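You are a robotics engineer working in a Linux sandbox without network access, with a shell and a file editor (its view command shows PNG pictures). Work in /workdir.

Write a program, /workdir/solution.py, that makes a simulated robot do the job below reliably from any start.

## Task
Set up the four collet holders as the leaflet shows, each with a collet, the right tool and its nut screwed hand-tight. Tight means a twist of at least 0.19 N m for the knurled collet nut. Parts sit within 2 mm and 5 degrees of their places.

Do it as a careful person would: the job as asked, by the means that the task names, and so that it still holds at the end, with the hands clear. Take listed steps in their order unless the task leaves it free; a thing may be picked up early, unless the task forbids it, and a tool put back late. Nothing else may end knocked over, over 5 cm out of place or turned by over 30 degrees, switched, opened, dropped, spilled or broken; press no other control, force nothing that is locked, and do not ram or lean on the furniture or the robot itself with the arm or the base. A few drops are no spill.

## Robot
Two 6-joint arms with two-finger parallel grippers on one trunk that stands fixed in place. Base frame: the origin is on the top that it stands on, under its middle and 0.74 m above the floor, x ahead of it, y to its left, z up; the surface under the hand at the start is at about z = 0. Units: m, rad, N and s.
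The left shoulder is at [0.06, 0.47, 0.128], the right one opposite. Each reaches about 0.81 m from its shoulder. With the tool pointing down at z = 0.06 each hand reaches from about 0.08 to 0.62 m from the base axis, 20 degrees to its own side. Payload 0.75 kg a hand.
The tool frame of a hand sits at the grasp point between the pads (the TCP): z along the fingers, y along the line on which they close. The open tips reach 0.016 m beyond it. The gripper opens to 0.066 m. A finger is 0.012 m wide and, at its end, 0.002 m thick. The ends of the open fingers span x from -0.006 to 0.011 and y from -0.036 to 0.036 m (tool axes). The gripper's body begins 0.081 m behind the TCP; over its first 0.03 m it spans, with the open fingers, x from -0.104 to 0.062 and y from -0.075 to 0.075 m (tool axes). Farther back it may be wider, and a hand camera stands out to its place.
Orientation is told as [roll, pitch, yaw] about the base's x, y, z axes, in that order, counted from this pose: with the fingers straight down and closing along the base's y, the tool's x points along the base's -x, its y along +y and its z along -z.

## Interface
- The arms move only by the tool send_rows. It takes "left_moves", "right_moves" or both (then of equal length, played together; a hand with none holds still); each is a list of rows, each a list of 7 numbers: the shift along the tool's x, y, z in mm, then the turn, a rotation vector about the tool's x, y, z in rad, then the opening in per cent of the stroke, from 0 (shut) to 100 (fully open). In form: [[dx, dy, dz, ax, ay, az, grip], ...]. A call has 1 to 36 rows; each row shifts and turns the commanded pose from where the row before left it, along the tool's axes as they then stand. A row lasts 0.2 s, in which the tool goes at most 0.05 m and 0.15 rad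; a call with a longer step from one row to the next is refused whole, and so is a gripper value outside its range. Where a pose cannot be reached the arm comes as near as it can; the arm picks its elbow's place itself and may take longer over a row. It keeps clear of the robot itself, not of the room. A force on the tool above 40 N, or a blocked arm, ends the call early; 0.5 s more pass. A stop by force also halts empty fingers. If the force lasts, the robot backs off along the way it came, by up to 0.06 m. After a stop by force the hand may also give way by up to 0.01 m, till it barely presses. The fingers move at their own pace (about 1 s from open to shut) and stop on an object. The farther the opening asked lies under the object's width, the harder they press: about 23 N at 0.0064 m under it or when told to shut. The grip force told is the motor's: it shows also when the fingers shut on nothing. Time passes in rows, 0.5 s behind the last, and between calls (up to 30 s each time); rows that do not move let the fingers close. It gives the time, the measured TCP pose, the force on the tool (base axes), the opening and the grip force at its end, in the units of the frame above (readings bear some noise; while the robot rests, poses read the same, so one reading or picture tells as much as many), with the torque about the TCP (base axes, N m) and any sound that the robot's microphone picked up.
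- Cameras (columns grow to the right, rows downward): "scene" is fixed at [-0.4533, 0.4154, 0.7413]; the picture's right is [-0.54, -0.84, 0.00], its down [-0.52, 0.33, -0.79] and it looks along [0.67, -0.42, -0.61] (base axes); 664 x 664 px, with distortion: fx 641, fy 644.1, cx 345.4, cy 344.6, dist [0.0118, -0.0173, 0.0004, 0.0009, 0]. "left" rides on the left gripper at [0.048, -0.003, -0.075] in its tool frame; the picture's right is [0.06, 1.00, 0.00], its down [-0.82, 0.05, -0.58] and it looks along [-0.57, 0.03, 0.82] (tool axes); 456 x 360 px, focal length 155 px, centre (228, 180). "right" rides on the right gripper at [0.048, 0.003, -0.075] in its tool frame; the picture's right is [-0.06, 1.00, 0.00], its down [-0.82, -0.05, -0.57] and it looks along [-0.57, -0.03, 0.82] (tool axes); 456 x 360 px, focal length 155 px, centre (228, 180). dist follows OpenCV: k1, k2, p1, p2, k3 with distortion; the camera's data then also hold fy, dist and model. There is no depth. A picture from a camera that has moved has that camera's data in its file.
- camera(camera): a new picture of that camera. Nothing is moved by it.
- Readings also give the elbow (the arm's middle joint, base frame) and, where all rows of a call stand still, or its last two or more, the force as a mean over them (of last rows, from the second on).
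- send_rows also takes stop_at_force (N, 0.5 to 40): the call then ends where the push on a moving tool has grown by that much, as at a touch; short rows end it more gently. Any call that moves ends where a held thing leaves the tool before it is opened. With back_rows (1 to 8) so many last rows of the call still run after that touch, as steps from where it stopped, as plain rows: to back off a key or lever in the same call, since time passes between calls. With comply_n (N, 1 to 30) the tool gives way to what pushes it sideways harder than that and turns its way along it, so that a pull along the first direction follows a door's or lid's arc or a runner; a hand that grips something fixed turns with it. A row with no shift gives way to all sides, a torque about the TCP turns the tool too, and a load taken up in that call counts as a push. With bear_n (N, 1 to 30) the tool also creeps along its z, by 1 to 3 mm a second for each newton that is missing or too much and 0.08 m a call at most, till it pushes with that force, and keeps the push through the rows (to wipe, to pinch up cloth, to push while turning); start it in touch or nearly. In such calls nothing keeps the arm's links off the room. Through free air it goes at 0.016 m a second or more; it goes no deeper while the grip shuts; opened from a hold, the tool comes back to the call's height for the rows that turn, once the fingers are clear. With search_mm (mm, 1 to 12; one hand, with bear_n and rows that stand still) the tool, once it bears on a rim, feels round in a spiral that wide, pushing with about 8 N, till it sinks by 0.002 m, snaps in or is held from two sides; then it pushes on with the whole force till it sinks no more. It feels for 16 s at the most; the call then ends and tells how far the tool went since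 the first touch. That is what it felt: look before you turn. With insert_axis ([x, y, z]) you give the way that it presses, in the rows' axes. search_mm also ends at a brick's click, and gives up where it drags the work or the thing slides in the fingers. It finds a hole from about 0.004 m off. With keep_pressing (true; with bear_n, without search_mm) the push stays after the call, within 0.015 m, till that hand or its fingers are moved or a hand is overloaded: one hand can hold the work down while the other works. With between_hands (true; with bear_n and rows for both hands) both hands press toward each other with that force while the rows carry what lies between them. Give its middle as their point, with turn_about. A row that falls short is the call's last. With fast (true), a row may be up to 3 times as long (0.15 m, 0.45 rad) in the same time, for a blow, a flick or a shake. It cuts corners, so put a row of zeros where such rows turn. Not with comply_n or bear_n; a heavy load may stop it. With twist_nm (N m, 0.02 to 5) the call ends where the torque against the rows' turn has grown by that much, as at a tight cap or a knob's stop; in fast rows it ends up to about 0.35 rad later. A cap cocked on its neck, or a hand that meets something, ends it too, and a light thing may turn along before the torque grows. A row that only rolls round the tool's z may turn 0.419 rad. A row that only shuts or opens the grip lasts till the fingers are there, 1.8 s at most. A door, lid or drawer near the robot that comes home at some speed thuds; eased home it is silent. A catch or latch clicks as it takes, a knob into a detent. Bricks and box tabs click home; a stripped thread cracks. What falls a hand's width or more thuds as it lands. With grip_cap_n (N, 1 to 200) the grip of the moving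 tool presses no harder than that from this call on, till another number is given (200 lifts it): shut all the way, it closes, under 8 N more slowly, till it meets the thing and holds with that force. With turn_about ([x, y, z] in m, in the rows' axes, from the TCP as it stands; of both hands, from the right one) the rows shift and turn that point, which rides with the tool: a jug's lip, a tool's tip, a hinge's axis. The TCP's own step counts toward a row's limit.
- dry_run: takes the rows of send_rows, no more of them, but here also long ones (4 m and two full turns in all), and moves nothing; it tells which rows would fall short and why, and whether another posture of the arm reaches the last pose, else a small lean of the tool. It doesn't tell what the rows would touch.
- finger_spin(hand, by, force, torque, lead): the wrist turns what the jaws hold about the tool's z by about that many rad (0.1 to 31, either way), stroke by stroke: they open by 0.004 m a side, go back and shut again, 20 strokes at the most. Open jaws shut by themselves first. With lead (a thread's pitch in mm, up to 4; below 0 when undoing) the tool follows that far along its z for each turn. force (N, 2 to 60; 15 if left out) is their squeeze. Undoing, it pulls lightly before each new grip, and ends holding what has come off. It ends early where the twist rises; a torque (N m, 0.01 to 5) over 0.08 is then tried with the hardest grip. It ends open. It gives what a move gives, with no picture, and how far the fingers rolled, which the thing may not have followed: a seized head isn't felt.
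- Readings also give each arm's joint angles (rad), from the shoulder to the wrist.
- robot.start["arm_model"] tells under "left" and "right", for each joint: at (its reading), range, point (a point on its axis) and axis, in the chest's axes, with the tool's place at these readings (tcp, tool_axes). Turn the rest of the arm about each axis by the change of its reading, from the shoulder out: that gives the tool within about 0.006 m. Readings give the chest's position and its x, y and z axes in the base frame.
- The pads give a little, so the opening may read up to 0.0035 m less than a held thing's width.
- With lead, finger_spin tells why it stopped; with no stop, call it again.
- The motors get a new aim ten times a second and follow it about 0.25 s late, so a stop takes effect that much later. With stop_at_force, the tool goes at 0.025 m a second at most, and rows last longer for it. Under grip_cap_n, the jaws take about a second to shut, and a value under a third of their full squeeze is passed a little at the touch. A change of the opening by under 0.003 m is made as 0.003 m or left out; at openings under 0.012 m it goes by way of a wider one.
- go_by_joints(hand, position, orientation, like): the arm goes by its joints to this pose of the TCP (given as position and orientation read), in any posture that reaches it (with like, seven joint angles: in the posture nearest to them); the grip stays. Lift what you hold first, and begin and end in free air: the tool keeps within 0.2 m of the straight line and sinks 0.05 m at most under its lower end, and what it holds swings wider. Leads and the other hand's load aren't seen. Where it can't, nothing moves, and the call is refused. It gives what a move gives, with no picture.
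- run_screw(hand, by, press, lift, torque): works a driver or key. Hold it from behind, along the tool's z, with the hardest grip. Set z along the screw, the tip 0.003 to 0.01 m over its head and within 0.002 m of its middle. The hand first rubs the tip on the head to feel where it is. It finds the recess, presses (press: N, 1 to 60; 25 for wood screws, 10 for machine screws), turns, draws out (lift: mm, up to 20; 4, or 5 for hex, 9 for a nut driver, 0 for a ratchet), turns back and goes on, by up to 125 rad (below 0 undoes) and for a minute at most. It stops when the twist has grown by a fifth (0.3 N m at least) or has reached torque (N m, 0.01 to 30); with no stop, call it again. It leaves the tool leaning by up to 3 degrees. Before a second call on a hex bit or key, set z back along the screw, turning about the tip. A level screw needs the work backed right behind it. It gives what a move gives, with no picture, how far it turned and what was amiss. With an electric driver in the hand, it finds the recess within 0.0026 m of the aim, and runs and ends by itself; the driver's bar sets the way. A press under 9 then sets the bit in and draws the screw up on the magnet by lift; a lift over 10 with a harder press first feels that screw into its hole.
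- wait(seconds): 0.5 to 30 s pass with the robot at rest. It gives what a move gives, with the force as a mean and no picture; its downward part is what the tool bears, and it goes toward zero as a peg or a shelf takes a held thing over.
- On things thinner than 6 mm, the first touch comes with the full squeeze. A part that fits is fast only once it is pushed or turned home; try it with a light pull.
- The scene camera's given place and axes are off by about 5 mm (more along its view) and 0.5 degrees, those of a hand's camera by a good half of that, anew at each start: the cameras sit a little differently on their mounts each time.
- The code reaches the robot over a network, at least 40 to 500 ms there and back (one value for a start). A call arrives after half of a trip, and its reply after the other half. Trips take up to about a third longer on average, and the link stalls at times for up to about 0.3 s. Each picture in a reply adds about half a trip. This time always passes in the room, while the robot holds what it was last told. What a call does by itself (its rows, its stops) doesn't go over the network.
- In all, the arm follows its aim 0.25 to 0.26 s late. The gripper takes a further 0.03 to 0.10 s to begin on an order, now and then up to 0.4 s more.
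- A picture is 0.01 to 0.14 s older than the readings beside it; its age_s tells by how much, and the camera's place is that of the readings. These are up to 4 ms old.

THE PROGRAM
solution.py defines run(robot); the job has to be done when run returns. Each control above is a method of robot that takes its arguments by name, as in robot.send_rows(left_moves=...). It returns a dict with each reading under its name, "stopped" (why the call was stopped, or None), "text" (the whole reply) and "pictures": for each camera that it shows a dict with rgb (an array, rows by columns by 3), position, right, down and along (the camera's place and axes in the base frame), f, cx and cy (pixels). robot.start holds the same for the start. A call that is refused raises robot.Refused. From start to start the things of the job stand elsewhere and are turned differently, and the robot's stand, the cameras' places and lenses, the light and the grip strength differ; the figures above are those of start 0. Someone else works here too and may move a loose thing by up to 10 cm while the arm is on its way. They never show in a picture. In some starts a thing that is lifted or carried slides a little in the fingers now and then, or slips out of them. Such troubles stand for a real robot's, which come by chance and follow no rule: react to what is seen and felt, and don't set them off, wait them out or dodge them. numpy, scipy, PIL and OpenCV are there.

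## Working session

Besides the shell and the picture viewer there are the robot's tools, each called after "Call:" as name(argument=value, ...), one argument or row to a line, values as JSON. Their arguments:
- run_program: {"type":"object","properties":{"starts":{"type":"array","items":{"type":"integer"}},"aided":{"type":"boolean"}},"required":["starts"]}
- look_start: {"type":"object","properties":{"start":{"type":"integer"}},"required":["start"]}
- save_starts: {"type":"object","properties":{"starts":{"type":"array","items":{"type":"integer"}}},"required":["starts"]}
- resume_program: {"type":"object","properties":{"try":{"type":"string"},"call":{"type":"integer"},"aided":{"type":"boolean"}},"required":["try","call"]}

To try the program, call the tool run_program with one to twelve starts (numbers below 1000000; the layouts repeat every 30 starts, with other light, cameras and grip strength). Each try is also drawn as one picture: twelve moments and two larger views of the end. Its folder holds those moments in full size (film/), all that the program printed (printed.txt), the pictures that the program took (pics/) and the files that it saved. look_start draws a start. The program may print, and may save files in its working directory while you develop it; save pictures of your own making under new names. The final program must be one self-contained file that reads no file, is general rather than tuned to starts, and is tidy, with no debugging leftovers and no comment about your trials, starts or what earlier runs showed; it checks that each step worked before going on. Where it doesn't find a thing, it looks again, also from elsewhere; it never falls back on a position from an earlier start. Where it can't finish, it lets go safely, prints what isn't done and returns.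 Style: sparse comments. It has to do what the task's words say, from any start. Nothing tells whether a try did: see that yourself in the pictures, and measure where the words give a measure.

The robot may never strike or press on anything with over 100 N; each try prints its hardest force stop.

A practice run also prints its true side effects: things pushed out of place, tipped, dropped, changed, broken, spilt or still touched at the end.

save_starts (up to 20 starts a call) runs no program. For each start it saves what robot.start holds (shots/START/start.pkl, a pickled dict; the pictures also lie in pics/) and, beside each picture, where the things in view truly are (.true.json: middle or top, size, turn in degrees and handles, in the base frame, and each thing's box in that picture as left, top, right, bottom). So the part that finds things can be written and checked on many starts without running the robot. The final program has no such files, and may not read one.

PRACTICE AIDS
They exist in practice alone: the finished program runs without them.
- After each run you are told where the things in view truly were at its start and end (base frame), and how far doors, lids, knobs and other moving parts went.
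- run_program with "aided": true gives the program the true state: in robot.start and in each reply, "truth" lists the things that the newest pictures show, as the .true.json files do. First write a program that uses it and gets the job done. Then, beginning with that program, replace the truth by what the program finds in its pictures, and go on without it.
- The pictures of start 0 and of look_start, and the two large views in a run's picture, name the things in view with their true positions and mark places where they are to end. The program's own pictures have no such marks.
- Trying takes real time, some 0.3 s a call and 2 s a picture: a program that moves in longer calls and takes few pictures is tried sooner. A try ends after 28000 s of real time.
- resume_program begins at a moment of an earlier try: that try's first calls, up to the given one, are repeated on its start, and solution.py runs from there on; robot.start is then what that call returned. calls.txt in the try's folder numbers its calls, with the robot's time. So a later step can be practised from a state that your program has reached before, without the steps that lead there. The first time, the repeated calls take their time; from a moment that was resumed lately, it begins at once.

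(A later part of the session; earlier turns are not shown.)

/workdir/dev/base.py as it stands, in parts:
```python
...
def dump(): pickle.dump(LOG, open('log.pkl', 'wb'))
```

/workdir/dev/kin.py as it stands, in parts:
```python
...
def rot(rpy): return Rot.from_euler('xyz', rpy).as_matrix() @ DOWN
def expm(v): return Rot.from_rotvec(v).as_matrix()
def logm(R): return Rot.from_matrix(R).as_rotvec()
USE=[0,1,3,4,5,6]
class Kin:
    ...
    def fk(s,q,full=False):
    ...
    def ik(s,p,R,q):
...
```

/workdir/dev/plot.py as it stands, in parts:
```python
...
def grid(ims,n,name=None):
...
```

```bash
cd /workdir; cat > dev/edge0.py <<'EOF'
import sys,pickle,json,glob; sys.path.insert(0,'dev')
from kin import *
from plot import *
import cv2
np.set_printoptions(suppress=True,precision=4,linewidth=200)
class View:
    def __init__(s,pic):
        s.img=pic['rgb'].astype(np.float32); s.p=np.array(pic['position'],float)
        s.R=Rot.from_matrix(np.c_[pic['right'],pic['down'],pic['along']]).as_matrix()
        s.f=np.array([pic['f'],pic.get('fy',pic['f'])]); s.c=np.array([pic['cx'],pic['cy']])+OFF
        s.sm=cv2.GaussianBlur(s.img,(0,0),.6)
        s.free=np.ones(s.img.shape[:2],np.float32)
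    def pose(s,x): return s.p+x[:3], expm(x[3:6])@s.R
    def proj(s,P,x=np.zeros(6)):
        p,R=s.pose(x);Q=(P-p)@R
        return Q[...,:2]/np.maximum(Q[...,2:],1e-3)*s.f+s.c
OFF=-.5
def samp(img,uv):
    return cv2.remap(img,uv[...,0].astype(np.float32),uv[...,1].astype(np.float32),cv2.INTER_LINEAR,borderValue=0)
def circ(c,r,n=48):
    a=np.arange(n)*2*np.pi/n;e=np.c_[np.cos(a),np.sin(a),0*a]
    return c+r*e,np.c_[-e[:,1],e[:,0],0*a],e
def line(a,b,n):
    t=(np.arange(n)+.5)[:,None]/n;return a+(b-a)*t,np.tile((b-a)/np.linalg.norm(b-a),(n,1))
def hidden(P,eye,cyls):
    h=np.zeros(len(P),bool);d=eye-P
    for c,r,z0,z1 in cyls:
        t0=np.clip((z0-P[:,2])/d[:,2],0,1);t1=np.clip((z1-P[:,2])/d[:,2],0,1)
        t=np.clip(((c[:2]-P[:,:2])*d[:,:2]).sum(1)/((d[:,:2]**2).sum(1)+1e-12),t0,t1)
        h|=(t1>1e-3)&(np.linalg.norm(P[:,:2]+t[:,None]*d[:,:2]-c[:2],axis=1)<r)
    return h
def boxedges(c,yaw,hx,hy,h,eye,step=.004):
    E=expm([0,0,yaw]);C=np.array([[hx,hy,0],[-hx,hy,0],[-hx,-hy,0],[hx,-hy,0]])@E.T+[c[0],c[1],0]
    N=np.array([[0,1,0],[-1,0,0],[0,-1,0],[1,0,0]])@E.T;out=[]
    for i in range(4):
        a,b=C[i],C[(i+1)%4];n=int(round([hx,hy][i%2]*2/.01))*2 if step is None else step[i%2]
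        vis=N[i]@(eye-a)>0
        P,T=line(a+[0,0,h],b+[0,0,h],n);out.append((P,T,np.full(n,0. if vis else 1.)))
        P,T=line(a,b,n);out.append((P,T,np.full(n,1. if vis else 0.)))
    return out
DIM=dict(hl=.16,hw=.031,h=.035,rf=.025,zf=.048,ro=.016,ri=.0125,zt=.078,pitch=.08,nro=.021,nri=.0095)
def model(rack,D,eye,truth,vis=True):
    E=expm([0,0,rack[2]]);c=np.array([rack[0],rack[1],0]);H=[c+E@[0,(1.5-i)*D['pitch'],0] for i in range(4)]
    parts=boxedges(c,rack[2],D['hw'],D['hl'],D['h'],eye,(12,70));kind=[0]*8
    for h in H:
        for k,(r,z) in enumerate(((D['rf'],D['zf']),(D['ro'],D['zt']),(D['ri'],D['zt']))):
            P,T,e=circ(h+[0,0,z],r);parts.append((P,T,np.ones(len(P))));kind.append(k+1)
    cy=[(h,D['ro']+.001,D['zf'],D['zt']) for h in H]+[(h,D['rf']+.001,D['h'],D['zf']) for h in H]
    for t in truth:
        q=np.array(t['centre'])
        if 'nut' in t['name']:
            P,T,e=circ(q*[1,1,0]+[0,0,.024],D['nri'],24);parts.append((P,T,np.ones(24)));kind.append(4)
            P,T,e=circ(q*[1,1,0]+[0,0,.023],D['nro'],36);parts.append((P,T,1.*(((eye-P)*e).sum(1)<0)));kind.append(5)
        if 'block' in t['name']:
            parts+=boxedges(q,np.radians(t['yaw']),.05,.05,t['size'][2],eye,(16,16));kind+=[6]*8
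    K=np.concatenate([np.full(len(p[0]),k) for p,k in zip(parts,kind)])
    P,T,w=[np.concatenate(a) for a in zip(*parts)]
    if vis: w=w*~hidden(P,eye,cy)
    return P,T,w,K
def fingers(v):
    g=v.img.max(2);m=(cv2.GaussianBlur(g,(0,0),1)<70).astype(np.uint8);m[:140]=0
    m=cv2.morphologyEx(m,cv2.MORPH_OPEN,np.ones((3,3)))
    n,l=cv2.connectedComponents(m);keep=np.isin(l,[x for x in np.unique(l[-1]) if x])
    return 1-cv2.dilate(keep.astype(np.float32),np.ones((7,7)))
def normals(v,P,T,x):
    uv=v.proj(P,x);t=v.proj(P+1e-4*T,x)-uv;t/=np.linalg.norm(t,axis=1)[:,None]+1e-12
    return uv,np.c_[-t[:,1],t[:,0]]
def strength(v,uv,n):
    d=samp(v.sm,uv+.6*n)-samp(v.sm,uv-.6*n);return np.linalg.norm(d,axis=-1)*(samp(v.free,uv)>.99)
def search(v,uv,n,sig):
    s=np.arange(-2.5*sig-.5,2.5*sig+.6,.25);g=strength(v,uv[:,None]+s[None,:,None]*n[:,None],n[:,None])
    pk=np.zeros_like(g);pk[:,1:-1]=g[:,1:-1]*((g[:,1:-1]>=g[:,:-2])&(g[:,1:-1]>g[:,2:]))
    k=np.clip((np.minimum(pk,60)*np.exp(-s**2/2/sig**2)).argmax(1),1,len(s)-2);i=np.arange(len(k))
    a,b,c=g[i,k-1],g[i,k],g[i,k+1]
    return s[k]+.25*np.clip((a-c)/(2*(a-2*b+c)-1e-6),-.5,.5),np.clip((pk[i,k]-8)/30,0,1)
def coarse(v,P,T,w,x):
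    best=None;P,T=P[w>0][::2],T[w>0][::2];R=v.pose(x)[1]
    for rz in np.radians(np.arange(-6,6.1,1.5)):
        for dz in (-.012,-.006,0,.006,.012):
            xx=x+np.r_[0,0,dz,0,0,rz];uv,n=normals(v,P,T,xx)
            Ja=(v.proj(P,xx+[0,0,0,1e-3,0,0])-uv)*1e3;Jb=(v.proj(P,xx+[0,0,0,0,1e-3,0])-uv)*1e3
            A,B=[g.ravel() for g in np.meshgrid(*[np.radians(np.arange(-9,9.1,.6))]*2)]
            U=uv[None]+A[:,None,None]*Ja+B[:,None,None]*Jb
            sc=np.minimum(np.linalg.norm(samp(v.sm,U+1.5*n)-samp(v.sm,U-1.5*n),axis=-1)*(samp(v.free,U)>.99),70).sum(1)
            k=sc.argmax()
            if best is None or sc[k]>best[0]: best=(sc[k],xx+[0,0,0,A[k],B[k],0])
    return best[1]
def load(d,side=None):
    out=[];log=pickle.load(open(d+'/log.pkl','rb'))
    for e in log:
        if e['r'].get('pictures'):
            for c,pic in e['r']['pictures'].items():
                if c=='scene' or side not in (None,c): continue
                v=View(pic);v.free=fingers(v);v.free[:2]=v.free[-2:]=0;v.free[:,:2]=v.free[:,-2:]=0;v.side=c;v.last=e['last'];v.truth=e['r'].get('truth');v.tag=e['tag'];out.append(v)
    return out
def draw(v,uv,w,f=2):
    im=cv2.resize(v.img[...,::-1].astype(np.uint8),None,fx=f,fy=f,interpolation=cv2.INTER_CUBIC)
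    for (a,b),k in zip(uv,w):
        if k>0 and abs(a)<2000 and abs(b)<2000: cv2.circle(im,(int(((a+.5)*f-.5)*16),int(((b+.5)*f-.5)*16)),14,(0,0,255),-1,cv2.LINE_AA,4)
    return im
EOF
cat > dev/an4.py <<'EOF'
from edge0 import *
from scipy.optimize import least_squares
from scipy.sparse import lil_matrix
n=int(sys.argv[1]);rack=np.array(eval(sys.argv[2]))
V=load(f'runs/005_start{n}')
truth=json.load(open(f'shots/{n}/pics/000_scene.true.json'))['things']
V=[v for i,v in enumerate(V) if i%22 not in (2,3,16,21)]
X=[]
for v in V:
    P,T,w,K=model(rack,DIM,v.p,truth);X.append(coarse(v,P,T,w,np.zeros(6)))
X=np.array(X);keys=[k for k in DIM if k!='pitch']+['pitch'];g=np.r_[rack,[DIM[k] for k in keys]]
for it,sig in enumerate([3,2,2,1.5,1.5,1,1,.8,.8,.8]):
    ng=len(g);H=np.zeros((ng+6*len(V),)*2);b=np.zeros(len(H));st=[]
    for i,v in enumerate(V):
        eye=v.pose(X[i])[0];M=lambda g,vis=False:model(g[:3],dict(zip(keys,g[3:])),eye,truth,vis)
        P,T,w,K=M(g,True);uv,nn=normals(v,P,T,X[i]);d,c=search(v,uv,nn,sig);w=w*c/(1+(d/(sig*.6))**2)
        J=np.zeros((len(P),len(H)))
        if it>0:
          for k in range(ng): J[:,k]=((v.proj(M(g+1e-5*np.eye(ng)[k])[0],X[i])-uv)*nn).sum(1)*1e5
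        for k in range(6): J[:,ng+6*i+k]=((v.proj(P,X[i]+1e-5*np.eye(6)[k])-uv)*nn).sum(1)*1e5
        J[w==0]=0;H+=J.T@(J*w[:,None]);b+=J.T@(w*d);st.append((w.sum(),np.sqrt((w*d*d).sum()/w.sum())))
    H+=np.eye(len(H))*50;dx=np.linalg.solve(H,b);g+=dx[:ng];X+=dx[ng:].reshape(-1,6)
    print(g[:3],{k:round(float(x)*1000,2) for k,x in zip(keys,g[3:])},np.mean(st,0))
ims=[]
for i,v in enumerate(V):
    print(v.side,v.last[v.side+'_position'],(X[i,:3]*1000).round(1),np.degrees(X[i,3:]).round(2),np.round(st[i],2))
    P,T,w,K=model(g[:3],dict(zip(keys,g[3:])),v.pose(X[i])[0],truth);ims.append(draw(v,v.proj(P,X[i]),w))
grid([ims[i] for i in (2,4,6,12,22,27)],2,'v/a.png')
pickle.dump([(v.side,v.last,v.p,v.R,X[i],st[i]) for i,v in enumerate(V)],open(f'dev/cal{n}.pkl','wb'))
EOF
time python3 dev/an4.py 0 "[.287,.05,0]"
```

```text
[0.287 0.05  0.   ] {'hl': 160.0, 'hw': 31.0, 'h': 35.0, 'rf': 25.0, 'zf': 48.0, 'ro': 16.0, 'ri': 12.5, 'zt': 78.0, 'nro': 21.0, 'nri': 9.5, 'pitch': 80.0} [318.6551   1.3924]
[0.2861 0.0501 0.0004] {'hl': 160.2, 'hw': 31.89, 'h': 34.72, 'rf': 24.95, 'zf': 47.75, 'ro': 15.57, 'ri': 12.76, 'zt': 77.53, 'nro': 20.77, 'nri': 9.69, 'pitch': 80.17} [296.1938   0.9679]
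[0.2857 0.0501 0.    ] {'hl': 160.07, 'hw': 32.5, 'h': 34.8, 'rf': 24.95, 'zf': 47.46, 'ro': 15.31, 'ri': 12.83, 'zt': 77.22, 'nro': 20.8, 'nri': 9.81, 'pitch': 80.2} [340.1758   0.8405]
[ 0.2856  0.0501 -0.    ] {'hl': 159.89, 'hw': 32.82, 'h': 35.03, 'rf': 24.95, 'zf': 47.32, 'ro': 15.21, 'ri': 12.78, 'zt': 77.14, 'nro': 20.87, 'nri': 9.86, 'pitch': 80.19} [334.2532   0.6485]
[0.2856 0.0501 0.0002] {'hl': 159.85, 'hw': 33.02, 'h': 34.98, 'rf': 24.95, 'zf': 47.25, 'ro': 15.16, 'ri': 12.74, 'zt': 77.12, 'nro': 20.88, 'nri': 9.87, 'pitch': 80.15} [349.4645   0.6098]
[0.2856 0.0501 0.0002] {'hl': 159.81, 'hw': 33.12, 'h': 34.95, 'rf': 24.97, 'zf': 47.24, 'ro': 15.17, 'ri': 12.69, 'zt': 77.15, 'nro': 20.88, 'nri': 9.88, 'pitch': 80.13} [309.0096   0.473 ]
[0.2855 0.0501 0.0002] {'hl': 159.78, 'hw': 33.18, 'h': 34.95, 'rf': 24.98, 'zf': 47.27, 'ro': 15.17, 'ri': 12.66, 'zt': 77.18, 'nro': 20.87, 'nri': 9.89, 'pitch': 80.13} [314.5075   0.4602]
[0.2855 0.0501 0.0001] {'hl': 159.78, 'hw': 33.22, 'h': 34.94, 'rf': 24.99, 'zf': 47.29, 'ro': 15.2, 'ri': 12.64, 'zt': 77.22, 'nro': 20.87, 'nri': 9.89, 'pitch': 80.13} [289.898    0.4013]
[ 0.2855  0.0501 -0.    ] {'hl': 159.78, 'hw': 33.24, 'h': 34.93, 'rf': 24.99, 'zf': 47.31, 'ro': 15.22, 'ri': 12.64, 'zt': 77.24, 'nro': 20.86, 'nri': 9.9, 'pitch': 80.13} [294.413    0.3949]
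[ 0.2854  0.0501 -0.0001] {'hl': 159.78, 'hw': 33.26, 'h': 34.9, 'rf': 25.0, 'zf': 47.31, 'ro': 15.23, 'ri': 12.63, 'zt': 77.25, 'nro': 20.85, 'nri': 9.9, 'pitch': 80.13} [297.1525   0.3915]
left [0.2815, 0.2988, 0.2202] [2.7 5.4 6.9] [-3.73  4.19  2.79] [496.3    0.26]
left [0.2217, 0.2501, 0.1433] [ 2.7  0.1 13.8] [-8.15  5.35  1.71] [83.96  0.46]
left [0.2809, 0.1996, 0.1359] [3.5 5.5 8.9] [-2.7   4.68  4.01] [344.41   0.35]
left [0.2804, 0.1209, 0.1978] [ 6.1  8.2 10.6] [-2.36  5.34  2.76] [604.5    0.29]
left [0.282, 0.1186, 0.1231] [5.9 7.4 9.9] [-2.45  5.32  3.72] [351.92   0.35]
left [0.2818, 0.1189, 0.1212] [3.8 7.  8.3] [-2.33  4.89  3.8 ] [312.24   0.29]
left [0.2819, 0.1191, 0.1204] [2.4 7.4 5.6] [-2.27  4.62  3.87] [505.64   0.32]
left [0.2816, 0.1197, 0.1195] [ 5.3  6.6 10.7] [-2.19  4.62  3.95] [328.97   0.38]
left [0.2816, 0.0423, 0.1071] [ 7.7  7.6 11.6] [-2.02  5.68  3.39] [279.34   0.39]
left [0.2812, -0.0391, 0.107] [ 9.4  7.9 12.8] [-1.5   5.79  2.35] [210.01   0.36]
left [0.2806, -0.0395, 0.1667] [ 7.5  8.3 12.9] [-1.09  4.64  1.2 ] [391.11   0.37]
left [0.281, -0.0408, 0.1632] [ 8.2  8.  13. ] [-1.08  4.78  1.16] [382.15   0.38]
left [0.203, 0.0535, 0.1881] [4.3 8.6 8.3] [-0.92  5.27  3.4 ] [426.13   0.34]
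left [0.2013, 0.1017, 0.19] [ 3.8  7.3 11.5] [-1.36  5.14  3.03] [393.08   0.32]
left [0.1978, 0.1545, 0.1286] [ 2.3  5.8 10.4] [-1.61  4.73  4.19] [291.58   0.31]
left [0.1966, 0.1562, 0.2443] [ 6.6  8.6 13.8] [-2.09  4.88  2.  ] [390.37   0.3 ]
left [0.2949, 0.2102, 0.2441] [5.6 7.6 9.7] [-3.79  4.7   2.15] [593.81   0.31]
left [0.2967, 0.1613, 0.2454] [6.7 8.7 8.8] [-2.2   4.63  2.07] [429.39   0.31]
right [0.2815, -0.3003, 0.2161] [  1.8 -21.4  18.5] [10.09  2.83  4.03] [70.27  0.63]
right [0.2208, -0.2517, 0.1419] [-17.7  -1.5   0.5] [ 8.13 -4.24  3.83] [33.64  0.58]
right [0.2807, -0.2011, 0.1354] [ 4.6 -2.9  3.7] [ 0.54  3.25 -1.28] [162.25   0.37]
right [0.2794, -0.1222, 0.1966] [ 6.8 -4.   4.4] [ 0.26  3.54 -0.59] [406.83   0.36]
right [0.2807, -0.1204, 0.1208] [ 5.7 -3.6  3.8] [ 0.15  3.32 -1.25] [197.53   0.37]
right [0.2806, -0.121, 0.1178] [ 0.2 -2.2 12. ] [4.51 2.72 0.47] [68.36  0.54]
right [0.2803, -0.1213, 0.1171] [ 1.5 -3.4 -2.5] [ 1.04  2.07 -1.2 ] [353.28   0.43]
right [0.2806, -0.1211, 0.1173] [-8.2 -5.4  9.9] [ 9.99 -0.24  4.56] [38.52  0.63]
right [0.2808, -0.042, 0.1056] [ 6.4 -4.4  3.9] [-0.02  3.25 -1.03] [209.72   0.41]
right [0.2805, 0.0383, 0.1052] [ 8.1 -5.6  4. ] [-0.1   3.49 -0.32] [235.67   0.41]
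right [0.2806, 0.0393, 0.1655] [ 7.8 -5.7  3.5] [-0.31  2.94  0.61] [344.57   0.37]
right [0.2806, 0.0398, 0.1616] [ 8.3 -5.4  3.7] [-0.34  3.    0.6 ] [345.27   0.35]
right [0.2027, -0.0515, 0.1858] [ 5.9 -4.8  1.7] [-1.11  2.94 -1.39] [447.82   0.34]
right [0.2017, -0.1014, 0.1893] [ 6.8 -3.9  5.1] [-0.38  3.5  -0.67] [201.1    0.34]
right [0.1964, -0.154, 0.1273] [-26.6  15.7  -2.9] [  5.3  -10.73  -1.24] [20.74  0.65]
right [0.1961, -0.156, 0.2432] [ 8.1 -3.8  6.3] [0.58 3.4  0.19] [190.66   0.32]
right [0.2945, -0.2092, 0.2431] [ 5.1 -3.   5.2] [ 1.31  2.84 -0.18] [509.8    0.37]
right [0.2964, -0.1608, 0.2444] [-17.3  -8.   21.9] [ 9.36  1.66 -0.71] [46.58  0.55]
real	2m13.696s
user	2m31.668s
sys	0m11.182s
```

View /workdir/v/a.png

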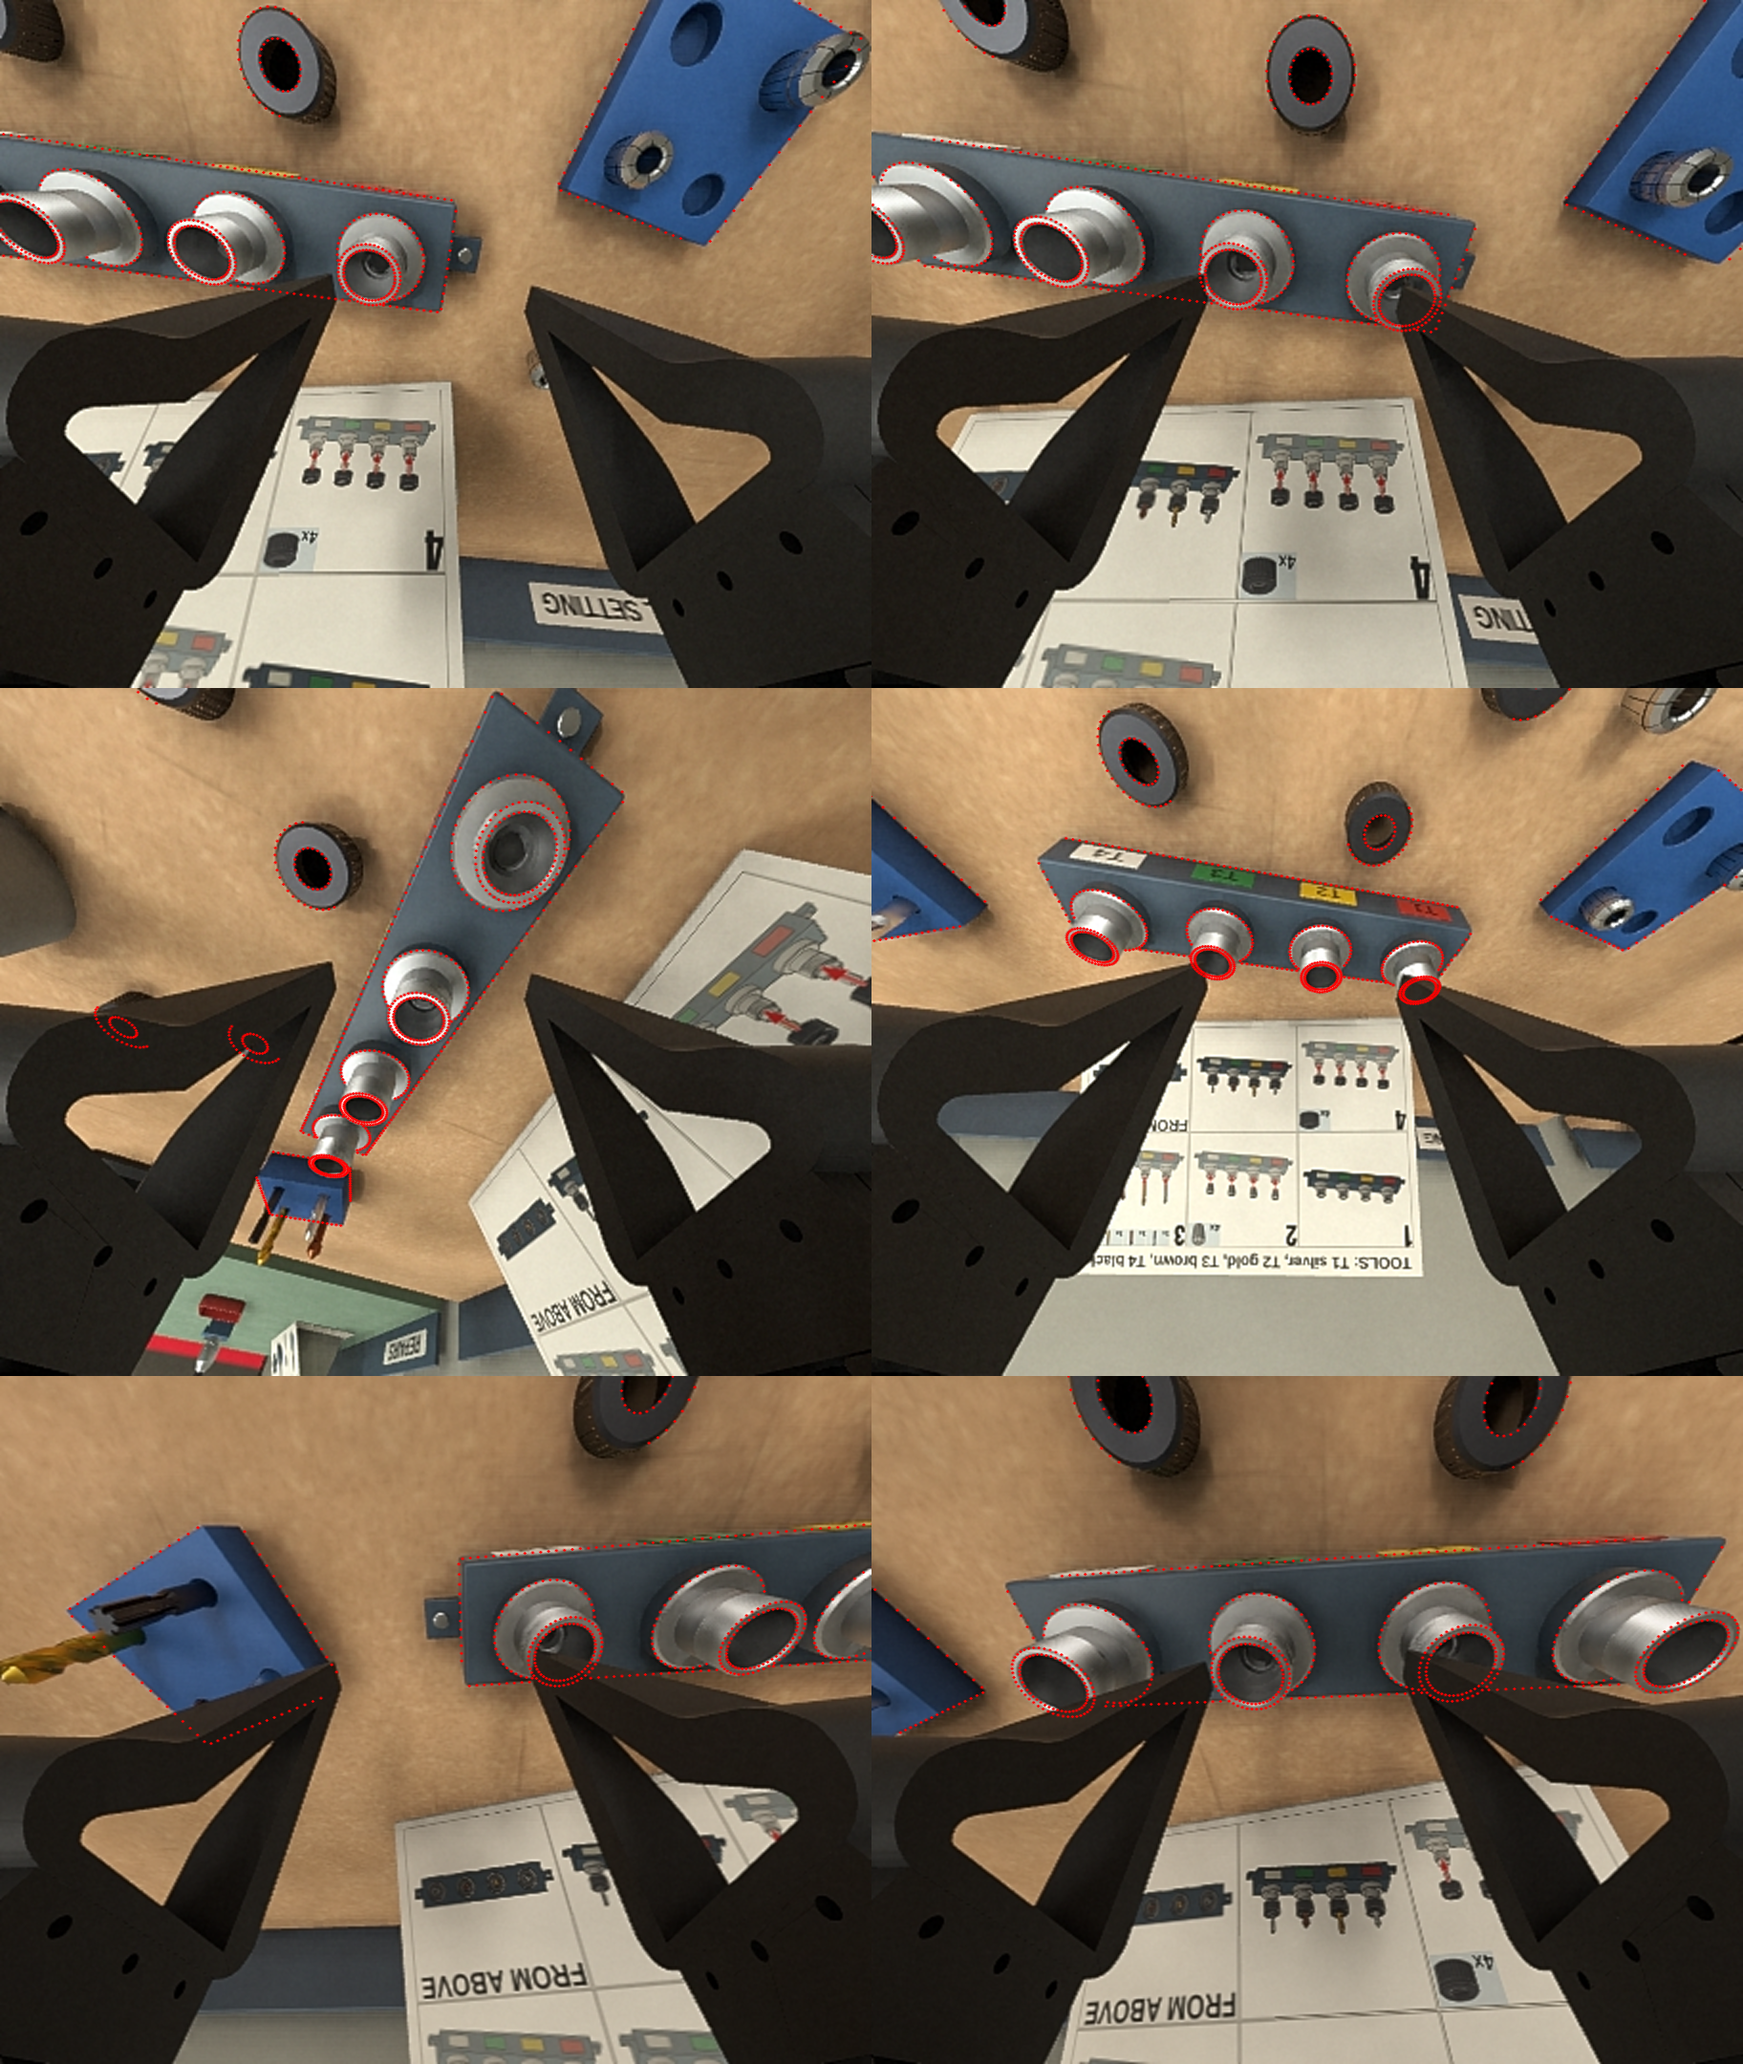

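```bash
cd /workdir; cat > dev/an5.py <<'EOF'
from edge0 import *
from scipy.optimize import least_squares
n=int(sys.argv[1])
st=pickle.load(open(f'shots/{n}/start.pkl','rb'))
data=pickle.load(open(f'dev/cal{n}.pkl','rb'))
for side in ('left','right'):
    K=Kin(st,side);D=[d for d in data if d[0]==side and d[5][0]>150]
    Q=[K.ik(np.array(d[1][side+'_position']),rot(d[1][side+'_orientation']),np.array(d[1][side+'_joint angles'])[USE]) for d in D]
    def res(x,mode):
        out=[]
        for q,(s,l,p,R,X,_) in zip(Q,D):
            a,B,J,P,A=K.fk(q,True)
            cp,cR=B.T@(p-a),B.T@R
            com=[(P[1]+P[2])/2,(P[2]+P[4])/2,(P[4]+a)/2-.02*B[:,2]]
            m=[.8,.9,.9];first=[1,2,5]
            tau=np.array([sum(A[j]@np.cross(c-P[j],[0,0,-9.8*mm]) for c,mm,f in zip(com,m,first) if f>=j) for j in range(6)])
            a2,B2=K.fk(q+x[:6]+(x[12:18]*tau if mode else 0))
            pp=a2+B2@(cp+x[6:9]);RR=B2@expm(x[9:12])@cR
            out.append(np.r_[(pp-p-X[:3])*1000,np.degrees(logm(RR@(expm(X[3:])@R).T))*3])
        return np.r_[np.ravel(out),x[:6]/.1,x[6:9]/.005,x[9:12]/.01,x[12:]/.03]
    for mode in (0,1):
        r=least_squares(res,np.zeros(18),args=(mode,),loss='soft_l1')
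        e=r.fun[:-18].reshape(-1,6)/[1,1,1,3,3,3]
        print(side,mode,'off deg',np.degrees(r.x[:6]).round(2),'cam',(r.x[6:9]*1000).round(1),np.degrees(r.x[9:12]).round(2),'k',(r.x[12:]*1000).round(1),'rms',e.std(0).round(2))
    print(np.c_[e.round(2),np.array(Q).round(2)])
EOF
python3 dev/an5.py 0
```

```text
left 0 off deg [-2.14 -0.86  0.73  4.88  0.73  0.44] cam [-2.7  2.8 -4.2] [ 0.14  0.59 -0.02] k [0. 0. 0. 0. 0. 0.] rms [2.35 1.03 0.91 0.25 0.3  0.16]
left 1 off deg [-2.12 -0.63  1.2   4.88  0.71  0.45] cam [-2.7  3.1 -4.5] [ 0.16  0.57 -0.02] k [-0.  -0.4 -2.3 -3.4 -1.5 -0. ] rms [2.25 1.08 0.89 0.26 0.29 0.16]
[[-3.91 -1.41  0.74  0.08 -0.13 -0.03  0.66 -0.26  1.87 -0.    1.53  0.66]
 [-1.5   0.18  0.32  0.05 -0.1   0.03  0.89  0.02  1.86 -0.01  1.28  0.89]
 [-1.85 -0.4  -0.1   0.06 -0.34  0.03  1.01  0.19  1.43 -0.01  1.53  1.01]
 [-1.13 -0.36  0.53  0.27 -0.45  0.18  1.01  0.23  1.62 -0.01  1.29  1.02]
 [ 0.38 -1.6   0.7   0.5  -0.02  0.11  1.01  0.23  1.62 -0.01  1.28  0.42]
 [ 0.4  -3.12  1.29  0.72  0.05  0.04  1.01  0.23  1.63 -0.01  1.28 -0.19]
 [-1.04  1.86  0.02 -0.29  0.01  0.05  1.01  0.23  1.63 -0.01  1.28  1.61]
 [-0.16  0.14  0.22  0.15 -0.61  0.18  1.1   0.47  1.3  -0.01  1.37  1.1 ]
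 [ 1.31  0.75  0.53 -0.15 -0.55  0.    1.17  0.8   0.72 -0.01  1.63  1.16]
 [ 4.5   0.37 -0.47 -0.18  0.34 -0.33  1.17  0.92  0.3  -0.01  1.93  0.73]
 [ 4.    0.71 -0.53 -0.18  0.19 -0.33  1.17  0.94  0.27 -0.01  1.94  0.73]
 [ 0.29 -0.15 -0.73  0.3   0.07 -0.14  1.42  0.25  1.43 -0.41  1.46  1.52]
 [ 1.07 -0.15 -1.01 -0.04  0.17 -0.01  1.21  0.13  1.54 -0.01  1.49  1.27]
 [ 1.1  -0.04 -0.98  0.12  0.31 -0.02  1.17  0.01  1.9  -0.01  1.23  1.23]
 [-0.31 -0.99 -2.1  -0.24  0.08  0.26  0.97  0.05  1.5   0.33  1.79  1.08]
 [-4.47 -0.58 -0.3   0.07 -0.51  0.03  0.68 -0.21  1.8   0.29  1.3   0.7 ]
 [-1.62 -1.06  1.64 -0.05  0.11  0.18  1.01  0.35  1.09 -0.22  2.06  1.01]]
right 0 off deg [-1.49  0.09 -0.11  3.    1.36 -1.04] cam [-2.7 -0.2 -1.5] [ 0.26  0.08 -0.  ] k [0. 0. 0. 0. 0. 0.] rms [1.29 0.56 1.42 0.24 0.3  0.07]
right 1 off deg [-1.46  0.38  1.09  3.    1.28 -1.02] cam [-2.7 -0.7 -2.1] [0.26 0.07 0.  ] k [-0.  -0.4 -5.5 -8.1 -8.3  0. ] rms [1.22 0.59 1.36 0.24 0.29 0.06]
[[-0.94  0.15  0.04 -0.05 -0.06 -0.06  0.89  0.02  1.86 -0.01  1.27  0.89]
 [-1.54  0.12 -0.22 -0.02 -0.22  0.    1.02  0.18  1.44 -0.01  1.53  1.01]
 [-0.34 -0.05 -0.05 -0.02 -0.08 -0.04  1.02  0.23  1.63 -0.02  1.28  1.01]
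 [ 1.74  2.09  4.52 -0.8   0.89 -0.09  1.01  0.23  1.64 -0.01  1.28 -0.18]
 [ 0.68 -0.02  0.14 -0.03  0.04 -0.02  1.1   0.47  1.31 -0.01  1.37  1.1 ]
 [ 0.76  0.05  0.4  -0.08 -0.16 -0.01  1.17  0.8   0.74 -0.01  1.61  1.16]
 [ 1.85  0.1   0.04 -0.06  0.09  0.14  1.17  0.97  0.2  -0.01  1.99  0.72]
 [ 1.13 -0.04  0.02  0.    0.07  0.01  1.17  0.94  0.28 -0.01  1.94  0.72]
 [-0.14  0.65  0.52 -0.27  0.16 -0.02  1.42  0.26  1.42 -0.41  1.46  1.52]
 [-1.31  0.72 -0.97 -0.05 -0.12 -0.05  1.21  0.13  1.53 -0.02  1.49  1.28]
 [-1.62  0.18 -0.99  0.23 -0.   -0.11  0.97  0.06  1.5   0.33  1.79  1.07]
 [-1.24 -0.13 -0.36  0.11 -0.28  0.01  0.68 -0.21  1.79  0.28  1.3   0.7 ]]
```

```bash
cd /workdir; cat > dev/an5.py <<'EOF'
from edge0 import *
from scipy.optimize import least_squares
n=int(sys.argv[1])
st=pickle.load(open(f'shots/{n}/start.pkl','rb'))
data=pickle.load(open(f'dev/cal{n}.pkl','rb'))
for side in ('left','right'):
    K=Kin(st,side);D=[d for d in data if d[0]==side and d[5][0]>150 and d[5][1]<.42]
    Q=[K.ik(np.array(d[1][side+'_position']),rot(d[1][side+'_orientation']),np.array(d[1][side+'_joint angles'])[USE]) for d in D]
    def res(x,mode):
        out=[]
        for q,(s,l,p,R,X,_) in zip(Q,D):
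            a,B,J,P,A=K.fk(q,True)
            cp,cR=B.T@(p-a),B.T@R
            com=[(P[1]+P[2])/2,(P[2]+P[4])/2,(P[4]+a)/2-.02*B[:,0]]
            m=[.8,.9,.9];first=[1,2,5]
            tau=np.array([sum(A[j]@np.cross(c-P[j],[0,0,-9.8*mm]) for c,mm,f in zip(com,m,first) if f>=j) for j in range(6)])
            dq=x[:6]+(x[12:18]*tau if 'g' in mode else 0)+(x[23:29]*(q-K.at) if 's' in mode else 0)
            a2,B2=K.fk(q+dq)
            if 'b' in mode: a2=a2+x[18:21]
            if 'l' in mode: a2=a2+x[21]*(P[2]-P[1])/.3+x[22]*(P[4]-P[2])/.3
            pp=a2+B2@(cp+x[6:9]);RR=B2@expm(x[9:12])@cR
            out.append(np.r_[(pp-p-X[:3])*1000,np.degrees(logm(RR@(expm(X[3:])@R).T))*3])
        return np.r_[np.ravel(out),x[:6]/.1,x[6:9]/.005,x[9:12]/.01,x[12:18]/.03,x[18:23]/.02,x[23:]/.03]
    for mode in ('','b','l','gb','s','gs','gbl'):
        r=least_squares(res,np.zeros(29),args=(mode,),loss='soft_l1')
        e=r.fun[:-29].reshape(-1,6)/[1,1,1,3,3,3]
        print(side,mode,'off',np.degrees(r.x[:6]).round(2),'cam',(r.x[6:9]*1000).round(1),np.degrees(r.x[9:12]).round(2),'k',(r.x[12:18]*1000).round(1),'b',(r.x[18:23]*1000).round(1),'s',(r.x[23:]*1000).round(0),'\n      rms',e.std(0).round(2))
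EOF
python3 dev/an5.py 0
```

```text
left  off [-2.14 -0.86  0.73  4.88  0.73  0.44] cam [-2.7  2.8 -4.2] [ 0.14  0.59 -0.02] k [0. 0. 0. 0. 0. 0.] b [0. 0. 0. 0. 0.] s [0. 0. 0. 0. 0. 0.] 
      rms [2.35 1.03 0.91 0.25 0.3  0.16]
left b off [-1.11 -0.91  0.84  5.06  0.48  1.42] cam [-0.7  1.  -2.9] [-0.01  0.54 -0.03] k [-0. -0. -0.  0.  0. -0.] b [8.9 5.9 1.3 0.  0. ] s [0. 0. 0. 0. 0. 0.] 
      rms [1.12 0.92 0.81 0.21 0.27 0.18]
left l off [-2.11 -0.88  0.73  4.89  0.79  0.46] cam [-2.8  3.1 -4.7] [ 0.17  0.56 -0.02] k [-0.  0.  0.  0.  0.  0.] b [ 0.   0.   0.  -0.7  0.7] s [0. 0. 0. 0. 0. 0.] 
      rms [2.23 1.13 0.9  0.25 0.29 0.15]
left gb off [-1.2  -0.53 -0.85  5.03  0.43  1.33] cam [-0.8  0.8 -2.8] [ 0.02  0.59 -0.02] k [  0.   -0.4   7.   -2.2 -10.6   0.4] b [7.7 6.5 2.2 0.  0. ] s [0. 0. 0. 0. 0. 0.] 
      rms [1.07 0.9  0.76 0.23 0.27 0.17]
left s off [-3.18 -0.87  0.58  4.93  1.    0.24] cam [-3.2  2.2 -2.7] [ 0.16  0.53 -0.02] k [ 0.  0. -0.  0. -0.  0.] b [ 0.  0.  0.  0. -0.] s [21. -4. -3.  8. -1.  3.] 
      rms [1.57 1.05 0.88 0.25 0.29 0.28]
left gs off [-3.17 -1.08  0.63  4.96  0.98  0.24] cam [-3.3  2.3 -2.7] [ 0.14  0.53 -0.02] k [ 0.   0.8 -0.2 -1.   3.4  0.9] b [ 0.  0. -0. -0. -0.] s [21. -7. -3.  8. -1.  3.] 
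      rms [1.57 1.08 0.87 0.25 0.28 0.28]
left gbl off [-1.32 -0.48 -1.64  5.08  0.65  1.22] cam [-0.8  0.6 -1.1] [ 0.05  0.5  -0.02] k [-0.  -0.5  9.7 -2.4 -9.3  0.5] b [ 5.1 10.1  1.7  2.1  3.5] s [0. 0. 0. 0. 0. 0.] 
      rms [0.93 0.52 0.82 0.22 0.26 0.17]
right  off [-1.21  0.34 -0.53  2.84  1.8  -0.76] cam [-4.2 -1.5 -1.5] [-0.07  0.1   0.01] k [0. 0. 0. 0. 0. 0.] b [0. 0. 0. 0. 0.] s [0. 0. 0. 0. 0. 0.] 
      rms [0.88 0.28 0.66 0.08 0.14 0.08]
right b off [-0.87  0.13  0.06  2.91  1.27 -0.41] cam [-1.1  1.  -1.8] [ 0.08  0.11 -0.01] k [-0. -0.  0. -0.  0.  0.] b [ 6.  -3.2  0.9  0.   0. ] s [0. 0. 0. 0. 0. 0.] 
      rms [0.47 0.2  0.35 0.05 0.13 0.07]
right l off [-1.2   0.34 -0.46  2.86  1.73 -0.75] cam [-4.6 -0.9 -2.8] [-0.06  0.09  0.  ] k [-0.  0.  0. -0.  0.  0.] b [-0.  -0.   0.  -1.3 -0.1] s [0. 0. 0. 0. 0. 0.] 
      rms [0.65 0.37 0.7  0.08 0.14 0.07]
right gb off [-0.9   0.29  0.06  2.92  1.23 -0.45] cam [-1.3  0.8 -2.1] [ 0.11  0.16 -0.01] k [-0.  -0.2 -0.3 -4.7 -3.6  1.5] b [ 5.3 -3.2  0.8  0.   0. ] s [0. 0. 0. 0. 0. 0.] 
      rms [0.48 0.16 0.36 0.05 0.11 0.07]
right s off [-1.27  0.51 -0.6   2.85  1.77 -0.58] cam [-4.1 -2.2 -1.9] [-0.04  0.1   0.02] k [-0.  0. -0.  0. -0. -0.] b [ 0. -0. -0.  0. -0.] s [ 1. -1.  3.  6.  3. -3.] 
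      rms [0.82 0.29 0.56 0.08 0.11 0.05]
right gs off [-1.23  0.48  0.56  2.82  1.77 -0.58] cam [-4.  -2.3 -2. ] [-0.06  0.14  0.02] k [-0.   0.2 -5.1 -1.6 -3.5  4. ] b [ 0. -0. -0.  0.  0.] s [ 1. -2.  3.  5.  2. -3.] 
      rms [0.8  0.24 0.54 0.08 0.12 0.05]
right gbl off [-0.9   0.36  0.07  2.91  1.24 -0.45] cam [-1.2  0.8 -2.1] [ 0.1   0.16 -0.01] k [ 0.  -0.3 -0.4 -4.6 -3.9  1.4] b [ 5.4 -3.3  0.6  0.3 -0.2] s [0. 0. 0. 0. 0. 0.] 
      rms [0.48 0.17 0.36 0.04 0.11 0.07]
```

```bash
cd /workdir; cat > dev/an6.py <<'EOF'
from edge0 import *
ims=[]
for side in ('left','right'):
    A=np.array([cv2.imread(f'shots/{n}/pics/000_{side}.png') for n in range(40)]).astype(np.float32)
    m=np.median(A,0);m=(255*(m/255)**.6).astype(np.uint8)
    ims.append(cv2.resize(m[130:190,150:310],None,fx=6,fy=6,interpolation=cv2.INTER_CUBIC))
    M=[]
    for n in range(40):
        s=pickle.load(open(f'shots/{n}/start.pkl','rb'));v=View(s['pictures'][side]);R=rot(s[side+'_orientation']);p=np.array(s[side+'_position'])
        M.append(np.r_[R.T@(v.p-p)*1000,np.degrees(logm(R.T@v.R)),s[side+'_gripper_width']*1000])
    print(side,np.mean(M,0),np.std(M,0))
for f in ('022','025','027'):
    m=cv2.imread(f'runs/003_start0/pics/{f}_left.png');m=(255*(m/255)**.6).astype(np.uint8)
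    ims.append(cv2.resize(m[130:190,150:310],None,fx=6,fy=6,interpolation=cv2.INTER_CUBIC))
for n in (3,7,11):
    m=cv2.imread(f'shots/{n}/pics/000_left.png');m=(255*(m/255)**.6).astype(np.uint8)
    ims.append(cv2.resize(m[130:190,150:310],None,fx=6,fy=6,interpolation=cv2.INTER_CUBIC))
grid(ims,2,'v/a.png')
EOF
python3 dev/an6.py
```

```text
left [ 47.6505  -2.9207 -74.334  -28.0806 -26.4622  83.6123  65.985 ] [0.5739 0.5461 0.236  0.0745 0.0645 0.0635 0.0691]
right [ 47.6124   2.8836 -75.4597 -26.8632 -28.5352  90.2032  65.985 ] [0.2704 0.2912 0.1512 0.0689 0.0732 0.0712 0.0691]
```

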